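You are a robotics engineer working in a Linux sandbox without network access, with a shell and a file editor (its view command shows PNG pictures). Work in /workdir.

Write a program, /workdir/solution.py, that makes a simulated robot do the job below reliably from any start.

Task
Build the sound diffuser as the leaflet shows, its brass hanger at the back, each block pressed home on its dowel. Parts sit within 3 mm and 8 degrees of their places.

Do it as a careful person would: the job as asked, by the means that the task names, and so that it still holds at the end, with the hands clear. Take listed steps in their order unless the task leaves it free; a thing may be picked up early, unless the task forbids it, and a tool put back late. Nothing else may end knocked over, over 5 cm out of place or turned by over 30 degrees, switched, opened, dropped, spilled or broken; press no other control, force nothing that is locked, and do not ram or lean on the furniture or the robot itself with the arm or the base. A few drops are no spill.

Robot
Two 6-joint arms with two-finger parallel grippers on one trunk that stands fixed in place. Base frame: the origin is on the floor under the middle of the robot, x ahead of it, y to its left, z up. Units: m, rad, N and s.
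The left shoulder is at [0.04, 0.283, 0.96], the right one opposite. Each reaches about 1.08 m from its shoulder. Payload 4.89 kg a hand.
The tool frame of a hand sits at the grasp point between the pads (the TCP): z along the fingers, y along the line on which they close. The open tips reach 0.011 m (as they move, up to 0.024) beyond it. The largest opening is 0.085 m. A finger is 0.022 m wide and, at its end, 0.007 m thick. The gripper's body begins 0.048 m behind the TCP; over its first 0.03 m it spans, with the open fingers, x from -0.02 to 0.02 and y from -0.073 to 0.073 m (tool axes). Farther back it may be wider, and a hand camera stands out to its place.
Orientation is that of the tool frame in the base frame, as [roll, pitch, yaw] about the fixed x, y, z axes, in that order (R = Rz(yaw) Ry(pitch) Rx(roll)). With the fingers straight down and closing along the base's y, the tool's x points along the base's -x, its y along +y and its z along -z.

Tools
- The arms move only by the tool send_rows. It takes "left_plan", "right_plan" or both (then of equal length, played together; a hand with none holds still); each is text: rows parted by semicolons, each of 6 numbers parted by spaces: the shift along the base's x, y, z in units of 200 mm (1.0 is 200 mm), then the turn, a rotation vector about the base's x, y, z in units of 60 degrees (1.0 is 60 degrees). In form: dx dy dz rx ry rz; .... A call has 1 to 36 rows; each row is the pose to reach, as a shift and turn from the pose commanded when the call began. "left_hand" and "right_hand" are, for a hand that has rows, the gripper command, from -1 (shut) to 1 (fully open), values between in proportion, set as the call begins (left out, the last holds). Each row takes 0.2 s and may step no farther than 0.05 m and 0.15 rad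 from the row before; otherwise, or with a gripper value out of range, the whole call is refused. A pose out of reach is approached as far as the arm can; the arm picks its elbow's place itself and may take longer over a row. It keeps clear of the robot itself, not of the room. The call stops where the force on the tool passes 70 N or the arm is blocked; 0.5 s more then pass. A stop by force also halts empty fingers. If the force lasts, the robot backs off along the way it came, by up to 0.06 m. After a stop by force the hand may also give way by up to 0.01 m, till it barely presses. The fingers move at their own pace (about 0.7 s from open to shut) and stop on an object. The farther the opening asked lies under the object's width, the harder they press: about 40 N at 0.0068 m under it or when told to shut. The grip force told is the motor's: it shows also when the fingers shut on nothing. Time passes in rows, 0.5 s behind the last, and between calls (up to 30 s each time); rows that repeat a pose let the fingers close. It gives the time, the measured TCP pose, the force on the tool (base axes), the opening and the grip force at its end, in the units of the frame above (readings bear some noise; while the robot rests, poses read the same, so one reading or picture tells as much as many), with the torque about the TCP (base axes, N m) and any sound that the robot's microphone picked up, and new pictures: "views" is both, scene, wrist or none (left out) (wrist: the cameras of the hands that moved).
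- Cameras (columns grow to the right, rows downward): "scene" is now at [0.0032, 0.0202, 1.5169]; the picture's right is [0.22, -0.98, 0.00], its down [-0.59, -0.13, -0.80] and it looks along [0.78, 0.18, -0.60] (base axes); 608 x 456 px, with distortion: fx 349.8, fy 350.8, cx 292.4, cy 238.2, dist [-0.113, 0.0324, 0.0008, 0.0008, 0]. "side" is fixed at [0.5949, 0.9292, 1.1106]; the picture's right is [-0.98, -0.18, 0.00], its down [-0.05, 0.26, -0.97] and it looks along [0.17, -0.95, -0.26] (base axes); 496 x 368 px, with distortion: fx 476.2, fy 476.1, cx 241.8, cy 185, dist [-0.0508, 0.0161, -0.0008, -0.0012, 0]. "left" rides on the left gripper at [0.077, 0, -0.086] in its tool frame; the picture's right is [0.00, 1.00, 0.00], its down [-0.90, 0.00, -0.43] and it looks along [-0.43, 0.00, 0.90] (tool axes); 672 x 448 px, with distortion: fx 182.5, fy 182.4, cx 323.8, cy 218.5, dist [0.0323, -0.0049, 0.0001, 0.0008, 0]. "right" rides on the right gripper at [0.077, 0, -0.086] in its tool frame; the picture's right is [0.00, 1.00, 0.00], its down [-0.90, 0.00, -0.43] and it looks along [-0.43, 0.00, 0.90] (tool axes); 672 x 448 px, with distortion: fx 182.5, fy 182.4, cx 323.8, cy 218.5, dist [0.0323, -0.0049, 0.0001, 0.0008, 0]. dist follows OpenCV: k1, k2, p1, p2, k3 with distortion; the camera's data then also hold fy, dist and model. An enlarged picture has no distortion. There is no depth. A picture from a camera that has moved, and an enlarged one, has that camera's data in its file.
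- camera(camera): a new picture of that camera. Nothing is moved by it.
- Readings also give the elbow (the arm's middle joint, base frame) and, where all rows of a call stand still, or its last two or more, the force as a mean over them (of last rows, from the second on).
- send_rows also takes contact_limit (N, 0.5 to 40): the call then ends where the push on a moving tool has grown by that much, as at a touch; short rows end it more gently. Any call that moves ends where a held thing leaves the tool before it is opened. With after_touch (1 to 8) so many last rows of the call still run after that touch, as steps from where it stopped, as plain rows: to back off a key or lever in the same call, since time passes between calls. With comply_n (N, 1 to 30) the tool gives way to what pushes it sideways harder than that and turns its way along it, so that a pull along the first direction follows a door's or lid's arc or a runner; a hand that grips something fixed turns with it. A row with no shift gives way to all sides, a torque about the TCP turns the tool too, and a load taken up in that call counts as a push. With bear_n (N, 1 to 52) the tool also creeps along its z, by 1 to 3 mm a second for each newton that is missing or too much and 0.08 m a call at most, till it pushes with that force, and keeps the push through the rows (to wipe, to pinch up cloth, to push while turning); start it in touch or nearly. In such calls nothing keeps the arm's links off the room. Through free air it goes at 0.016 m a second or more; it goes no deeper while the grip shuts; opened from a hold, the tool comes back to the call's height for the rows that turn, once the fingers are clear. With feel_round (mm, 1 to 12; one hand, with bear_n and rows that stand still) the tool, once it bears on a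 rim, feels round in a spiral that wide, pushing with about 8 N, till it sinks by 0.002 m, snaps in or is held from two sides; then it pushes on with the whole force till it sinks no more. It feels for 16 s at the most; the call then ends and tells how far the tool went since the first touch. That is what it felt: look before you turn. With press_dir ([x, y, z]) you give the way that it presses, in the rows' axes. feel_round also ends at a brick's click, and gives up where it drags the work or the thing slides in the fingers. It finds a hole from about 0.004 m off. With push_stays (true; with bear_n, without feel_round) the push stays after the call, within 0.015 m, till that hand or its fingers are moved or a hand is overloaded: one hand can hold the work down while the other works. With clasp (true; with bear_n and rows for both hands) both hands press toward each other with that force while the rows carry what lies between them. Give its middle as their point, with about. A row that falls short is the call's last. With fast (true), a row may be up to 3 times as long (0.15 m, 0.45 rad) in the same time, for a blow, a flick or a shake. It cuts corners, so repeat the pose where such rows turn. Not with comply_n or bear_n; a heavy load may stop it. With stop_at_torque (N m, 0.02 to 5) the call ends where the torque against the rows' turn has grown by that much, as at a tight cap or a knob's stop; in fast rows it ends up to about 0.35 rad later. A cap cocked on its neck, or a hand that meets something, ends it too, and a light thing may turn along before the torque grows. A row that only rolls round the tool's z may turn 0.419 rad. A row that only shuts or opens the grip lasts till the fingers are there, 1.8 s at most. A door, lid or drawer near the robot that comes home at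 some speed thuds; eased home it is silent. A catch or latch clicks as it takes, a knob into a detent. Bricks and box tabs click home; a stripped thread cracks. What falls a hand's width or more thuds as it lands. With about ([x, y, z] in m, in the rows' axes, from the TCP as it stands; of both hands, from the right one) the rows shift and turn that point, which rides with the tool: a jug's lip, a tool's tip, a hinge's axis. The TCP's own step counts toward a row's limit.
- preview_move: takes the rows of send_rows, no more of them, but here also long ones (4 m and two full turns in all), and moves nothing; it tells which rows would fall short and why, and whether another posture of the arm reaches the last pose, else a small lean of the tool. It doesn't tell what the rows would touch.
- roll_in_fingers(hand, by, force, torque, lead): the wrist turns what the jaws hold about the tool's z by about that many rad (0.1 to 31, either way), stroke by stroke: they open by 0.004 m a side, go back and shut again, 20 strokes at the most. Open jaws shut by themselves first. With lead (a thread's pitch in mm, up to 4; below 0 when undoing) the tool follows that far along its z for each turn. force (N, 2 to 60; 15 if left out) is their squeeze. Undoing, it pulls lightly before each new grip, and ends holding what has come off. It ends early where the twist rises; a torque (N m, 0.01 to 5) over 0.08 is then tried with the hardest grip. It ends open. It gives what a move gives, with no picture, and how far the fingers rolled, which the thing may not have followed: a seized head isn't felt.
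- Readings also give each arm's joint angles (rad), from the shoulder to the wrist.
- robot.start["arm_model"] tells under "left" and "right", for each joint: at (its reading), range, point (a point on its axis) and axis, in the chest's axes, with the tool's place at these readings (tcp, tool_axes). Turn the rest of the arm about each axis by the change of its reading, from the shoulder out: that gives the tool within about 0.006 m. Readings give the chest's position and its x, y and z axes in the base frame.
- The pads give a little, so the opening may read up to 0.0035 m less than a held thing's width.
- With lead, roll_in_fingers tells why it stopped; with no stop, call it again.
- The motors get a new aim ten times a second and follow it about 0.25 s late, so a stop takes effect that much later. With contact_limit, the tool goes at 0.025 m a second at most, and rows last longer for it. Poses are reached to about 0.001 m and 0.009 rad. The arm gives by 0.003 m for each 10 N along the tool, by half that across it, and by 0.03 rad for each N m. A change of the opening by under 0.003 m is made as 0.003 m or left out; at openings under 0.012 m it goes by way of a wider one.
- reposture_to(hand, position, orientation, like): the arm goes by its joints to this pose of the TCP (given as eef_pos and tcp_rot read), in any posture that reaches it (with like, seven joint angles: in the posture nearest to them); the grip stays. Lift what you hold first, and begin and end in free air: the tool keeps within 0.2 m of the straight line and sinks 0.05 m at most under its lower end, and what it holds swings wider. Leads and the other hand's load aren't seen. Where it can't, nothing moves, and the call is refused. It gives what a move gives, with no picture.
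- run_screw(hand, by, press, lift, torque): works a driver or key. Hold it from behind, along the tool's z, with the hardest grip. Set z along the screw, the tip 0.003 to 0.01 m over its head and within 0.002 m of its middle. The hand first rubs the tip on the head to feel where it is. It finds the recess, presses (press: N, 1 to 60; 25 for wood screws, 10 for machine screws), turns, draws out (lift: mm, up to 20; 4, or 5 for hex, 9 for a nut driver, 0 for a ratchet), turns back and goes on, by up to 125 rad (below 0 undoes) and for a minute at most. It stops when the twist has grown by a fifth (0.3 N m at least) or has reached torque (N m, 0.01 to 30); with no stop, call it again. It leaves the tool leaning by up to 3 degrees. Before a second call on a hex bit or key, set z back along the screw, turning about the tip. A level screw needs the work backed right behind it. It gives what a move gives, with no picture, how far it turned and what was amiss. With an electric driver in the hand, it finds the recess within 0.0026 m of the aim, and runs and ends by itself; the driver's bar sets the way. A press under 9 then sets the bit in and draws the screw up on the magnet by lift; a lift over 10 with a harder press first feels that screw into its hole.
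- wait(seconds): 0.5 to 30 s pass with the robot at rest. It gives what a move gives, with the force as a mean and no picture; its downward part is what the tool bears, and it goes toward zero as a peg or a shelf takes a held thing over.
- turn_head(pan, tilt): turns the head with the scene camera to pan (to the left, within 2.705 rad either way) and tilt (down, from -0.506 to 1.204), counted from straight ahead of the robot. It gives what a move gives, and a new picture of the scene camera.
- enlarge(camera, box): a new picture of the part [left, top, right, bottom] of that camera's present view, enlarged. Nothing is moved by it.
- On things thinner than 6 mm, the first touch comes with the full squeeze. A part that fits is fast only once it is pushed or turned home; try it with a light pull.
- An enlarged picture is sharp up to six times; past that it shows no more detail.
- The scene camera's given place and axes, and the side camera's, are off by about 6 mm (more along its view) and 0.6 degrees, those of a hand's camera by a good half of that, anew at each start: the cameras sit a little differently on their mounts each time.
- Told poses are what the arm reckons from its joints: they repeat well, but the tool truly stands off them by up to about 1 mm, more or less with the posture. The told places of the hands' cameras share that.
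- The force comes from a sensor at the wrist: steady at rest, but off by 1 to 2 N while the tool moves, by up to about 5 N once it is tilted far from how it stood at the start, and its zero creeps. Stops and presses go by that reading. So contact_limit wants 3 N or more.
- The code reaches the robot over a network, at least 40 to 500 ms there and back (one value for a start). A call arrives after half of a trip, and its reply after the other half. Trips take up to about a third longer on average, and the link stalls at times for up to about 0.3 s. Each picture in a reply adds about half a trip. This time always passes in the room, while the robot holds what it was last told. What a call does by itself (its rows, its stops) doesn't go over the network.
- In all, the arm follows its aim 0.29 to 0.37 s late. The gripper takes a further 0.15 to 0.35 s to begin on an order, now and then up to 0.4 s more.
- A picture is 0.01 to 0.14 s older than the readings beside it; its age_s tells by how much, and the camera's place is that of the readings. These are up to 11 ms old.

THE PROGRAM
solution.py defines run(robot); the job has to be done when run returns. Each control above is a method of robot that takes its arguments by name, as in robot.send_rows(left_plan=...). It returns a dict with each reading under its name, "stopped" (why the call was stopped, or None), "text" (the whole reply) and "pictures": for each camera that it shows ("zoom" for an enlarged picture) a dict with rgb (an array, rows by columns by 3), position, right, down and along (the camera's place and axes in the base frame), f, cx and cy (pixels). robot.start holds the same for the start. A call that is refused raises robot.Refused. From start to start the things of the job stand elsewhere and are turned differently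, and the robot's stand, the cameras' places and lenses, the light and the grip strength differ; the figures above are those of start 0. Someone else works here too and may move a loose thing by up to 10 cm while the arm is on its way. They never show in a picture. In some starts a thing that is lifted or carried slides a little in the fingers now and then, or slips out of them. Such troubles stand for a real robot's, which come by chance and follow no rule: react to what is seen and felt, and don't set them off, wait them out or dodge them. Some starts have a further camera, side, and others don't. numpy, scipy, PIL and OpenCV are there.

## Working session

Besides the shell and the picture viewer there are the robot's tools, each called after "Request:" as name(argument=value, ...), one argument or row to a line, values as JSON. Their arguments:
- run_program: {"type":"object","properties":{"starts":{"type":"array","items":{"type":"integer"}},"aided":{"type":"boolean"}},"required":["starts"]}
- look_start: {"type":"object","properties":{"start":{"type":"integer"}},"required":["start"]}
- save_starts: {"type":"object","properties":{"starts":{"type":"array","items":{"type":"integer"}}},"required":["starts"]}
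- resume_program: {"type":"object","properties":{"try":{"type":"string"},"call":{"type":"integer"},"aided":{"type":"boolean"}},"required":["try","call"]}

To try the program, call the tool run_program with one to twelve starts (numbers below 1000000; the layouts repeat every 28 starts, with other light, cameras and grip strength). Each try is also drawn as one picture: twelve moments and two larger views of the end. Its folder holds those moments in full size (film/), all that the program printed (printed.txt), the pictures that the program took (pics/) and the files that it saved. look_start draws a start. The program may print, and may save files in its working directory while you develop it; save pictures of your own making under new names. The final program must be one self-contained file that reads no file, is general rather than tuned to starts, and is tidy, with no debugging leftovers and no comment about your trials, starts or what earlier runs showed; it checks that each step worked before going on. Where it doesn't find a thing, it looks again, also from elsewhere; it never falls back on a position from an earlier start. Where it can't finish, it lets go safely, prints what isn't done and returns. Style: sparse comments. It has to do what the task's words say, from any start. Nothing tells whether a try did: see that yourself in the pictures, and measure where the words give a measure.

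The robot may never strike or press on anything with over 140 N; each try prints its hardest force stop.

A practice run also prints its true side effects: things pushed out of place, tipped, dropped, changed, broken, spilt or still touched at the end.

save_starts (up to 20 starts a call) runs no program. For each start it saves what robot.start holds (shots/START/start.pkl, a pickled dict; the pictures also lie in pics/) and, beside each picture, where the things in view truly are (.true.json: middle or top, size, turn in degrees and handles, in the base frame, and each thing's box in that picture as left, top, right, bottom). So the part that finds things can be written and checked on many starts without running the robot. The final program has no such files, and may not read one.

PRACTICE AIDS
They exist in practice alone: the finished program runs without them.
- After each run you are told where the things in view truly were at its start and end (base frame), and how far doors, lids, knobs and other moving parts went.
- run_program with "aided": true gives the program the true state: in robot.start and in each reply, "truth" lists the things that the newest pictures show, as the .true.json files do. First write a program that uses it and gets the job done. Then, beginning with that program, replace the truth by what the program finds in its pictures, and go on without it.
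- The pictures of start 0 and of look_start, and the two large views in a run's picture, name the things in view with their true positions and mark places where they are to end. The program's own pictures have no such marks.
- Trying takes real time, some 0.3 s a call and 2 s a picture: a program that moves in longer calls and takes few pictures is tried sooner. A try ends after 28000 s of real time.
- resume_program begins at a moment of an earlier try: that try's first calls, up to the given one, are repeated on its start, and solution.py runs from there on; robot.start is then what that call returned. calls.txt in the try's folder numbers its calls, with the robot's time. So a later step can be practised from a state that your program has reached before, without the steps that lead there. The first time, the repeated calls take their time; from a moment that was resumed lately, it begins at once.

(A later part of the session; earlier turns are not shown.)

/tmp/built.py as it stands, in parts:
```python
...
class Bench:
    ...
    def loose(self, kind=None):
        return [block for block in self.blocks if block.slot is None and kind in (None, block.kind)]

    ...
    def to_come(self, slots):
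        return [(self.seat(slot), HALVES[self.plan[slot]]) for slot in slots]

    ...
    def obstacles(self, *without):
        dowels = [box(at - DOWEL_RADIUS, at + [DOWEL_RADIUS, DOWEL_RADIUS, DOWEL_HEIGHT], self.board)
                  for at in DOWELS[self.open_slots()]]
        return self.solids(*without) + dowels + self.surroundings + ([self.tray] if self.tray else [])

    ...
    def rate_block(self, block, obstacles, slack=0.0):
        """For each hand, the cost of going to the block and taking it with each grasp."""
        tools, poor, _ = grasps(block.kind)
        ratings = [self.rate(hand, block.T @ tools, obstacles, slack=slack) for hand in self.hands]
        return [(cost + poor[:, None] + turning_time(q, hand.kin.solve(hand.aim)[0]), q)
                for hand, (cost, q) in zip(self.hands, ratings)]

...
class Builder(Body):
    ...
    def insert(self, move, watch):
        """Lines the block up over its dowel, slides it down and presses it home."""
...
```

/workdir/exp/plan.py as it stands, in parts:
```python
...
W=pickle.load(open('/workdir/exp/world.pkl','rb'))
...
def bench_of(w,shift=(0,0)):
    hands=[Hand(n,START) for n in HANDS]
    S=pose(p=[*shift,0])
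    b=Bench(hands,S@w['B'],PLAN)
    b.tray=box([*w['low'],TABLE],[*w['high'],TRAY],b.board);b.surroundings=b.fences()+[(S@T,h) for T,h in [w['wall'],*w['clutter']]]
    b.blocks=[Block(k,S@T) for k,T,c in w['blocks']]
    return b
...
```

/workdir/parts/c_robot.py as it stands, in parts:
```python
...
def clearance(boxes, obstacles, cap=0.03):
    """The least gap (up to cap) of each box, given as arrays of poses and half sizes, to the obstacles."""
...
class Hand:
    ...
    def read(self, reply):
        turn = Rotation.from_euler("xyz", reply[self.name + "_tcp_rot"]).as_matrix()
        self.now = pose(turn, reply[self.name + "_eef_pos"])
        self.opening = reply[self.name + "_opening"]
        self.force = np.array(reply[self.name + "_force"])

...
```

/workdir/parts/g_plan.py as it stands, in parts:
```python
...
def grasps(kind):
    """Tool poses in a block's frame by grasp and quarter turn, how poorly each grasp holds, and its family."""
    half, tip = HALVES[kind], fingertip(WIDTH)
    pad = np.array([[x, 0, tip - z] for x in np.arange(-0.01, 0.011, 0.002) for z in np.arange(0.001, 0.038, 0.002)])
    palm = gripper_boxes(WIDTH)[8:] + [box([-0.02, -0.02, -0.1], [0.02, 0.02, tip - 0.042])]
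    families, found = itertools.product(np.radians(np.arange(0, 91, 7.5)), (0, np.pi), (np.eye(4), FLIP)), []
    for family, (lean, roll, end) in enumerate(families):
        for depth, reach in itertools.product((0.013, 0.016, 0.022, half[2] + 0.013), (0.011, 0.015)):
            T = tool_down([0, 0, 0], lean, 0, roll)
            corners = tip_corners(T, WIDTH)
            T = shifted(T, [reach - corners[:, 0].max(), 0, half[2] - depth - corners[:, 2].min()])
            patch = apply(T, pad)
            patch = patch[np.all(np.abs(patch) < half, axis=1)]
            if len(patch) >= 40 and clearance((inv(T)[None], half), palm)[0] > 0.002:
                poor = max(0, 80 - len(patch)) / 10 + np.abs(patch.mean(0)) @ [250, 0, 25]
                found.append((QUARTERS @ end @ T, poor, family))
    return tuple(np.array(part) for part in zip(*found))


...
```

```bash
        T = fit_block([view], block.kind, block.T, solids, (0.003, 0.003, 0.0006, 0.01, 0.01, 0.06), (0.004, 0.002, 0.0012))
        edges, colour, count = evidence([view], T[None], np.array([block.kind]), solids)
        self.note("pick", edges, colour, count, T[:3, 3] - block.place, rotvec(T[:3, :3] @ block.T[:3, :3].T))
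        if count > 6 and (edges < 0.35 or colour < 0.4):
            raise Trouble(f"a {NAMES[block.kind]} block is no longer where it was")
        block.T = T
        block.seek_hole([view], solids)
        if block.T is not T:
            return False
        goal = T @ move.grasp
        self.move(hand, raised(goal, APPROACH), goal, contact_limit=8)
        if gap(hand.now, goal)[0] > 0.003:
            raise Trouble("the fingers met something on their way down")
        self.grip(hand, 0)
        hand.held, hand.grasp = block, inv(T) @ hand.now
        self.check_hold(hand)
        return True

    def check_hold(self, hand):
        if abs(hand.opening - WIDTH) > 0.0035:
            raise Trouble(f"the {hand.name} hand doesn't hold its block")

    def release(self, hand):
        self.grip(hand, OPEN)
        hand.held = None

    def put_down(self, hand, target):
        block, goal = hand.held, target @ hand.grasp
        self.go(hand, raised(goal, 0.03))
        self.check_hold(hand)
        self.move(hand, shifted(goal, -0.002 * Z), contact_limit=5)
        block.T = target
        self.release(hand)

    def measure_grasp(self, hand, slot, cameras):
        """Finds how the block really sits in the fingers, also if it has slid."""
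        bench, block = self.bench, hand.held
        T, kinds, solids = hand.now @ inv(hand.grasp), np.array([block.kind]), bench.solids(block)
        points = np.vstack([apply(T, CORNERS * (block.half + 0.012)), apply(bench.board, DOWELS[slot] + CORNERS * [0.05, 0.05, 0])])
        views = [self.look(camera, points) for camera in cameras]

        def fit(grasp):
            T, trued = fit_held(views, block.kind, hand.now, grasp, bench.board, bench.placed(), solids)
            return evidence(trued, T[None], kinds, solids)[0][0], T, trued

        score, T, trued = fit(hand.grasp)
        self.note("held", score, (inv(hand.now) @ T - inv(hand.grasp))[:3, 3], rotvec((inv(hand.now) @ T @ hand.grasp)[:3, :3]),
                  *(a.eye - b.eye for a, b in zip(trued, views)))
        if score < 0.55:
            across, y = unit(np.cross(hand.now[:3, 1], Z)), hand.now[:3, 1]
            a, down, turn = np.mgrid[-0.009:0.01:0.0015, -0.003:0.02:0.0015, -0.4:0.41:0.04].reshape(3, -1, 1)
            slid = pose(rot(turn * y), hand.now[:3, 3] + a * across - down * Z) @ pose(hand.now[:3, :3]) @ inv(hand.grasp)
            merits = merit(views[-1:], slid, np.repeat(kinds, len(slid)), solids)
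            score, T, trued = max([(score, T, trued), *(fit(inv(slid[i]) @ hand.now) for i in np.argsort(-merits)[:4])],
                                  key=lambda result: result[0])
            self.note("slid", score, (inv(hand.now) @ T - inv(hand.grasp))[:3, 3], rotvec((inv(hand.now) @ T @ hand.grasp)[:3, :3]))
        if sum(hole_vote(view, T @ FLIP, block.half, solids) for view in trued) > 1.5:
            self.note("hole on top")
        return inv(T) @ hand.now if score > 0.35 else hand.grasp

    def insert(self, move, watch):
        """Lines the block up over its dowel, slides it down and presses it home."""
        hand, block, other, height = move.hand, move.block, self.other(move.hand), self.bench.hover(move.slot)
        self.heard = ""
        for _ in range(5):
            self.go(hand, shifted(move.target @ hand.grasp, height * Z), watch)
            self.check_hold(hand)
            if watch is not None and gap(other.now, watch)[0] > 0.05:
                self.go(other, watch)
            before = hand.grasp
            hand.grasp = self.measure_grasp(hand, move.slot, [hand] if watch is None else [hand, other])
            goal = move.target @ hand.grasp
            if np.any(np.greater(gap(inv(before), inv(hand.grasp)), (0.004, 0.06))):
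                if np.isinf(self.bench.rate(hand, goal[None], self.bench.obstacles(block), height, 0.002)[0][0]):
                    raise Trouble("a block has slid too far in the fingers")
                continue
            self.move(hand, shifted(goal, height * Z), goal, contact_limit=12)
            if "snap" not in self.heard:
                self.check_hold(hand)
            if "snap" in self.heard or hand.now[2, 3] - goal[2, 3] < 0.005:
                break
        else:
            raise Trouble(f"a {NAMES[block.kind]} block wouldn't go onto its dowel")
        if "snap" not in self.heard:
            self.push(hand, 30)
        block.T, block.slot = move.target, move.slot
        self.release(hand)
        if "snap" not in self.heard:
            self.press_home(block)

    def press_home(self, block):
        """Presses on top of a block that the grip alone didn't get home."""
        self.unpressed.append(block)
        top = block.place + block.half[2] * Z
        for force in (42, 52):
            height = self.touch([top], force)
            if height is None:
                self.unpressed.remove(block)
                block.slot = None
                raise Trouble(f"a {NAMES[block.kind]} block isn't on its dowel")
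            if "snap" in self.heard:
                self.unpressed.remove(block)
                return

    def step(self, kind):
        if not self.bench.loose(kind):
            raise Trouble(f"a {NAMES[kind]} block is missing")
        for block in self.bench.loose(kind):
            if block.certainty < 1.5 and not block.inspected:
                self.seek_hole(block)
        move = self.bench.next_move(kind)
        if move is None:
            raise Trouble(f"no way was found to take a {NAMES[kind]} block")
        self.note("move", move)
        watch = None if move.slot is None else self.watch_pose(move)
        if self.pick(move, watch):
            if move.slot is None:
                self.put_down(move.hand, move.target)
            else:
                self.insert(move, watch)

    def free_hands(self):
        for hand in self.hands:
            if hand.held and abs(hand.opening - WIDTH) < 0.0035:
                self.put_down(hand, self.bench.refuge(hand))
            elif hand.held or hand.opening < WIDTH:
                self.release(hand)

    def build(self):
        self.set_up()
        in_trouble, idle = False, 0
        while self.bench.open_slots() and idle < 12:
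            left = len(self.bench.open_slots())
            try:
                if in_trouble:
                    self.free_hands()
                    self.take_stock()
                in_trouble = False
                self.step(min(self.bench.plan[self.bench.open_slots()]))
            except Trouble as trouble:
                print(f"{trouble}; looking again")
                in_trouble, idle = True, idle + 1
            idle = idle + 1 if len(self.bench.open_slots()) == left else 0

    def finish(self):
        """Lets go, takes the hands clear and says what isn't done."""
        if self.bench is None:
            print("Not done: no block is placed.")
            return
        for action in (self.free_hands, self.free_hands, self.park):
            try:
                action()
            except Trouble as trouble:
                print(trouble)
        missing = len(DOWELS) - len(self.bench.placed())
        if missing or self.unpressed:
            print(f"Not done: {missing} blocks aren't placed, {len(self.unpressed)} weren't heard to snap home.")
        else:
            print("Done: all blocks are pressed home.")

    def note(self, *what):
        pass


def run(robot):
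    builder = Builder(robot)
    try:
        builder.build()
    except (Trouble, robot.Refused) as trouble:
        print(trouble)
    builder.finish()
EOF
python3 - <<'EOF'
p='/workdir/parts/a_base.py';s=open(p).read()
s=s.replace('''def tool_down(''','''def level(T):
    return pose(rot(angle_about(Z, X, T[:3, 0]) * Z), T[:3, 3])


def tool_down(''')
open(p,'w').write(s)
p='/workdir/parts/d_board.py';s=open(p).read()
s=s.replace("nudged(pose(rot(angle_about(Z, X, guess[:3, 0]) * Z), guess[:3, 3]), ","nudged(level(guess), ")
open(p,'w').write(s)
p='/workdir/parts/e_blocks.py';s=open(p).read()
s=s.replace("""        self.certainty = 0.0
""","""        self.certainty, self.inspected = 0.0, False
""")
open(p,'w').write(s)
EOF
sed -i 's/b.surroundings+=/b.surroundings=b.fences()+/' exp/plan.py
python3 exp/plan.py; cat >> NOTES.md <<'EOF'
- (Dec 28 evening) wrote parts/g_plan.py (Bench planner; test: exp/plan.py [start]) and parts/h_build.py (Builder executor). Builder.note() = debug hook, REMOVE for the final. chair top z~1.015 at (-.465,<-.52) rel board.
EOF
```

```text
[416, 400, 340, 340] 0.3965640800000001
0 [0.8892 0.0501] ('ok', 0, 5.578840422000001)
4 [0.9397 0.0997] ('ok', 4, 5.961660568000004)
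5 [ 0.89   -0.0496] ('ok', 1, 6.463713528999996)
8 [0.9394 0.149 ] ('ok', 4, 5.591682534000007)
13 [0.9393 0.1502] ('FAIL kind 3 left 1 True', 1, 5.434571725999998)
18 [ 0.9385 -0.0493] ('FAIL kind 3 left 1 True', 3, 9.468038717999988)
22 [0.9393 0.0002] ('ok', 5, 7.1014355920000085)
25 [0.89   0.1497] ('ok', 2, 6.640885547000003)
```

```bash
cd /workdir; python3 exp/plan.py 13 18 | cut -c1-170; cat > /tmp/t.py <<'EOF'
import sys;sys.path.insert(0,'/workdir/exp')
from plan import *
for s,i in ((13,18),(18,13)):
    b=bench_of(W[s]);bl=b.blocks[i]
    walls=b.to_come(range(20))
    print(clearance((bl.T[None],bl.half),walls,.1),[np.isfinite(c).sum() for c,q in b.rate_block(bl,b.obstacles(*b.loose())+walls)],[np.isfinite(c).sum() for c,q in b.rate_block(bl,b.obstacles(bl))])
EOF
python3 /tmp/t.py
```

```text
[416, 400, 340, 340] 0.350999025
  red     #13 left  slot 4 cost   5.6 | lean  30 head   -6 cam und -> lean  30 head    0 cam und depth 22 t 0.71 
  red     #17 left  slot 5 cost   4.6 | lean   7 head   41 cam und -> lean   8 head    0 cam und depth 16 t 0.34 
  red     #10 left  slot 8 cost   5.4 | lean  16 head   80 cam und -> lean  15 head    0 cam und depth 16 t 0.27 
  red     #11 left  slot 11 cost   3.2 | lean   1 head -114 cam top -> lean   0 head    0 cam und depth 16 t 0.18 
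  red     # 7 left  slot 17 cost   3.0 | lean   1 head  122 cam top -> lean   0 head    0 cam und depth 16 t 0.10 
  natural # 3 left  slot 1 cost   2.7 | lean  22 head   -0 cam und -> lean  23 head    0 cam und depth 22 t 0.62 
  natural # 2 left  slot 7 cost   4.7 | lean  15 head   -4 cam und -> lean  15 head    0 cam und depth 16 t 0.34 
  natural # 0 right slot 13 cost   7.5 | lean  38 head   32 cam und -> lean  53 head    0 cam top depth 22 t 0.26 
  natural # 9 left  slot 15 cost   7.6 | lean  53 head -101 cam top -> lean  38 head    0 cam und depth 22 t 0.20 
  natural #14 left  slot 19 cost   6.5 | lean  45 head   -7 cam und -> lean  45 head    0 cam top depth 22 t 0.12 
  teal    #15 left  slot 2 cost   8.6 | lean  45 head   -4 cam top -> lean  45 head    0 cam und depth 16 t 0.29 
  teal    #12 left  slot None cost   9.4 | lean  15 head   48 cam und -> lean  15 head   90 cam und depth 75 t 0.53 (array([-0.16,  0.11,  0.  ]), array([-0.,  1.,  0.]))
  teal    #12 left  slot 6 cost   6.6 | lean  45 head  -90 cam top -> lean  45 head    0 cam und depth 16 t 0.24 
  teal    # 4 right slot 9 cost   8.6 | lean  21 head  169 cam und -> lean  68 head    0 cam top depth 22 t 0.18 
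  teal    # 1 left  slot 10 cost  10.1 | lean  23 head  -41 cam top -> lean  68 head    0 cam und depth 22 t 0.08 
  teal    # 5 right slot 18 cost   8.8 | lean  46 head  -23 cam top -> lean  45 head    0 cam und depth 16 t 0.05 
  brown   #19 left  slot 0 cost   2.7 | lean  53 head   -3 cam und -> lean  53 head    0 cam und depth 22 t 0.22 
  brown   # 6 left  slot 3 cost   4.4 | lean  37 head    3 cam und -> lean  38 head    0 cam und depth 16 t 0.19 
  brown   # 8 left  slot 12 cost   8.5 | lean  39 head  -60 cam top -> lean  53 head    0 cam und depth 22 t 0.16 
  brown   #16 left  slot 14 cost   6.8 | lean  44 head    8 cam und -> lean  45 head    0 cam top depth 22 t 0.14 
13 [0.9393 0.1502] ('FAIL kind 3 left 1 True', 1, 5.401003608000001)
  red     # 1 right slot 4 cost   5.6 | lean  22 head   87 cam und -> lean  23 head    0 cam und depth 22 t 0.77 
  red     #17 left  slot 5 cost   5.1 | lean  23 head   51 cam und -> lean  23 head    0 cam und depth 22 t 0.76 
  red     # 7 right slot 8 cost   4.4 | lean  15 head   -6 cam und -> lean  15 head    0 cam und depth 16 t 0.43 
  red     # 9 left  slot 11 cost   3.8 | lean  14 head   -2 cam und -> lean  15 head    0 cam und depth 16 t 0.41 
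  red     #11 right slot 17 cost   2.8 | lean   0 head  152 cam top -> lean   0 head    0 cam und depth 16 t 0.15 
  natural # 6 left  slot 1 cost   3.9 | lean  38 head    4 cam und -> lean  38 head    0 cam und depth 22 t 0.64 
  natural #19 right slot None cost  10.6 | lean   0 head  155 cam top -> lean   0 head   60 cam und depth 34 t 0.99 (array([-0.15, -0.05,  0.  ]), array([0.5, 0.9, 0. ]))
  natural #19 left  slot 7 cost   7.4 | lean  23 head -120 cam top -> lean  68 head    0 cam und depth 16 t 0.50 
  natural # 3 right slot 13 cost   2.9 | lean  30 head   -4 cam und -> lean  30 head    0 cam und depth 22 t 0.41 
  natural # 4 left  slot 15 cost   2.8 | lean   8 head    2 cam und -> lean   8 head    0 cam und depth 16 t 0.28 
  natural #10 right slot 19 cost   5.5 | lean  30 head   93 cam top -> lean  60 head    0 cam und depth 22 t 0.11 
  teal    # 0 left  slot 2 cost   7.2 | lean  53 head   -0 cam und -> lean  53 head    0 cam und depth 16 t 0.35 
  teal    #14 right slot 6 cost   4.7 | lean  45 head    1 cam und -> lean  45 head    0 cam und depth 16 t 0.30 
  teal    # 2 right slot None cost   6.7 | lean   0 head   59 cam top -> lean   0 head    0 cam und depth 48 t 0.60 (array([-0.16, -0.31,  0.  ]), array([ 0., -1.,  0.]))
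  teal    # 2 right slot 9 cost   4.3 | lean  52 head   90 cam top -> lean  38 head    0 cam und depth 22 t 0.25 
  teal    # 5 left  slot 10 cost   9.1 | lean  23 head -164 cam top -> lean  68 head    0 cam und depth 22 t 0.19 
  teal    #12 right slot None cost   8.6 | lean  15 head  -27 cam und -> lean  15 head  -90 cam und depth 43 t 0.52 (array([-0.16, -0.31,  0.  ]), array([ 0., -1.,  0.]))
  teal    #12 right slot 18 cost   6.6 | lean  45 head   90 cam top -> lean  45 head    0 cam und depth 16 t 0.05 
  brown   #15 left  slot 0 cost   2.9 | lean  45 head   -3 cam und -> lean  45 head    0 cam und depth 22 t 0.32 
  brown   #16 right slot 3 cost   9.7 | lean  45 head   62 cam top -> lean  45 head    0 cam und depth 16 t 0.29 
  brown   # 8 left  slot 12 cost   2.8 | lean  30 head    2 cam und -> lean  30 head    0 cam und depth 22 t 0.25 
  brown   #18 right slot 14 cost  11.3 | lean  15 head -113 cam top -> lean  75 head    0 cam und depth 22 t 0.55 
18 [ 0.9385 -0.0493] ('FAIL kind 3 left 1 True', 3, 9.521605079)
[0.0278] [np.int64(0), np.int64(0)] [np.int64(0), np.int64(0)]
[0.0148] [np.int64(0), np.int64(0)] [np.int64(6), np.int64(0)]
```

```bash
cd /workdir; python3 - <<'EOF'
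p='/workdir/parts/g_plan.py';s=open(p).read()
s=s.replace('''        for depth, reach in itertools.product((0.013, 0.016, 0.022, half[2] + 0.013), (0.011, 0.015)):
''','''        shallow = itertools.product((0.022, half[2] + 0.013), (0.004, -0.003)) if lean > 0.7 else ()
        for depth, reach in [*itertools.product((0.013, 0.016, 0.022, half[2] + 0.013), (0.011, 0.015)), *shallow]:
''')
open(p,'w').write(s)
EOF
python3 exp/plan.py; python3 /tmp/t.py;  python3 exp/plan.py 13 18 | cut -c1-170 | grep None
```

```text
[528, 512, 452, 448] 0.41766461899999996
0 [0.8892 0.0501] ('ok', 0, 6.5392781809999985)
4 [0.9397 0.0997] ('ok', 4, 7.325314925999996)
5 [ 0.89   -0.0496] ('ok', 1, 6.847163283000013)
8 [0.9394 0.149 ] ('ok', 4, 6.881309021999993)
13 [0.9393 0.1502] ('ok', 3, 6.336937010999982)
18 [ 0.9385 -0.0493] ('ok', 3, 7.857240105000017)
22 [0.9393 0.0002] ('ok', 5, 7.644834816000007)
25 [0.89   0.1497] ('ok', 2, 7.630002334999986)
[0.0278] [np.int64(0), np.int64(0)] [np.int64(22), np.int64(18)]
[0.0148] [np.int64(0), np.int64(0)] [np.int64(20), np.int64(6)]
  brown   #18 left  slot None cost  10.8 | lean  30 head   -5 cam top -> lean  30 head   90 cam top depth 51 t 0.29 (array([-0.16,  0.04,  0.  ]), array([-0.,  1.,  0.]))
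  teal    #12 left  slot None cost   9.8 | lean  15 head   48 cam top -> lean  15 head   90 cam top depth 75 t 0.48 (array([-0.16,  0.16,  0.  ]), array([-0.,  1.,  0.]))
  teal    # 1 left  slot None cost   6.3 | lean   1 head  -52 cam top -> lean   0 head    0 cam und depth 48 t 0.36 (array([-0.16,  0.16,  0.  ]), array([-0.,  1.,  0.]))
  natural #19 right slot None cost  10.6 | lean   0 head  155 cam top -> lean   0 head   60 cam und depth 34 t 0.77 (array([-0.15, -0.05,  0.  ]), array([0.5, 0.9, 0. ]))
  brown   #13 left  slot None cost   9.4 | lean  22 head   35 cam und -> lean  23 head   90 cam und depth 52 t 0.30 (array([-0.16,  0.22,  0.  ]), array([-0.,  1.,  0.]))
  teal    #12 right slot None cost   9.4 | lean  22 head  -26 cam und -> lean  23 head  -90 cam und depth 42 t 0.40 (array([-0.16, -0.31,  0.  ]), array([ 0., -1.,  0.]))
```

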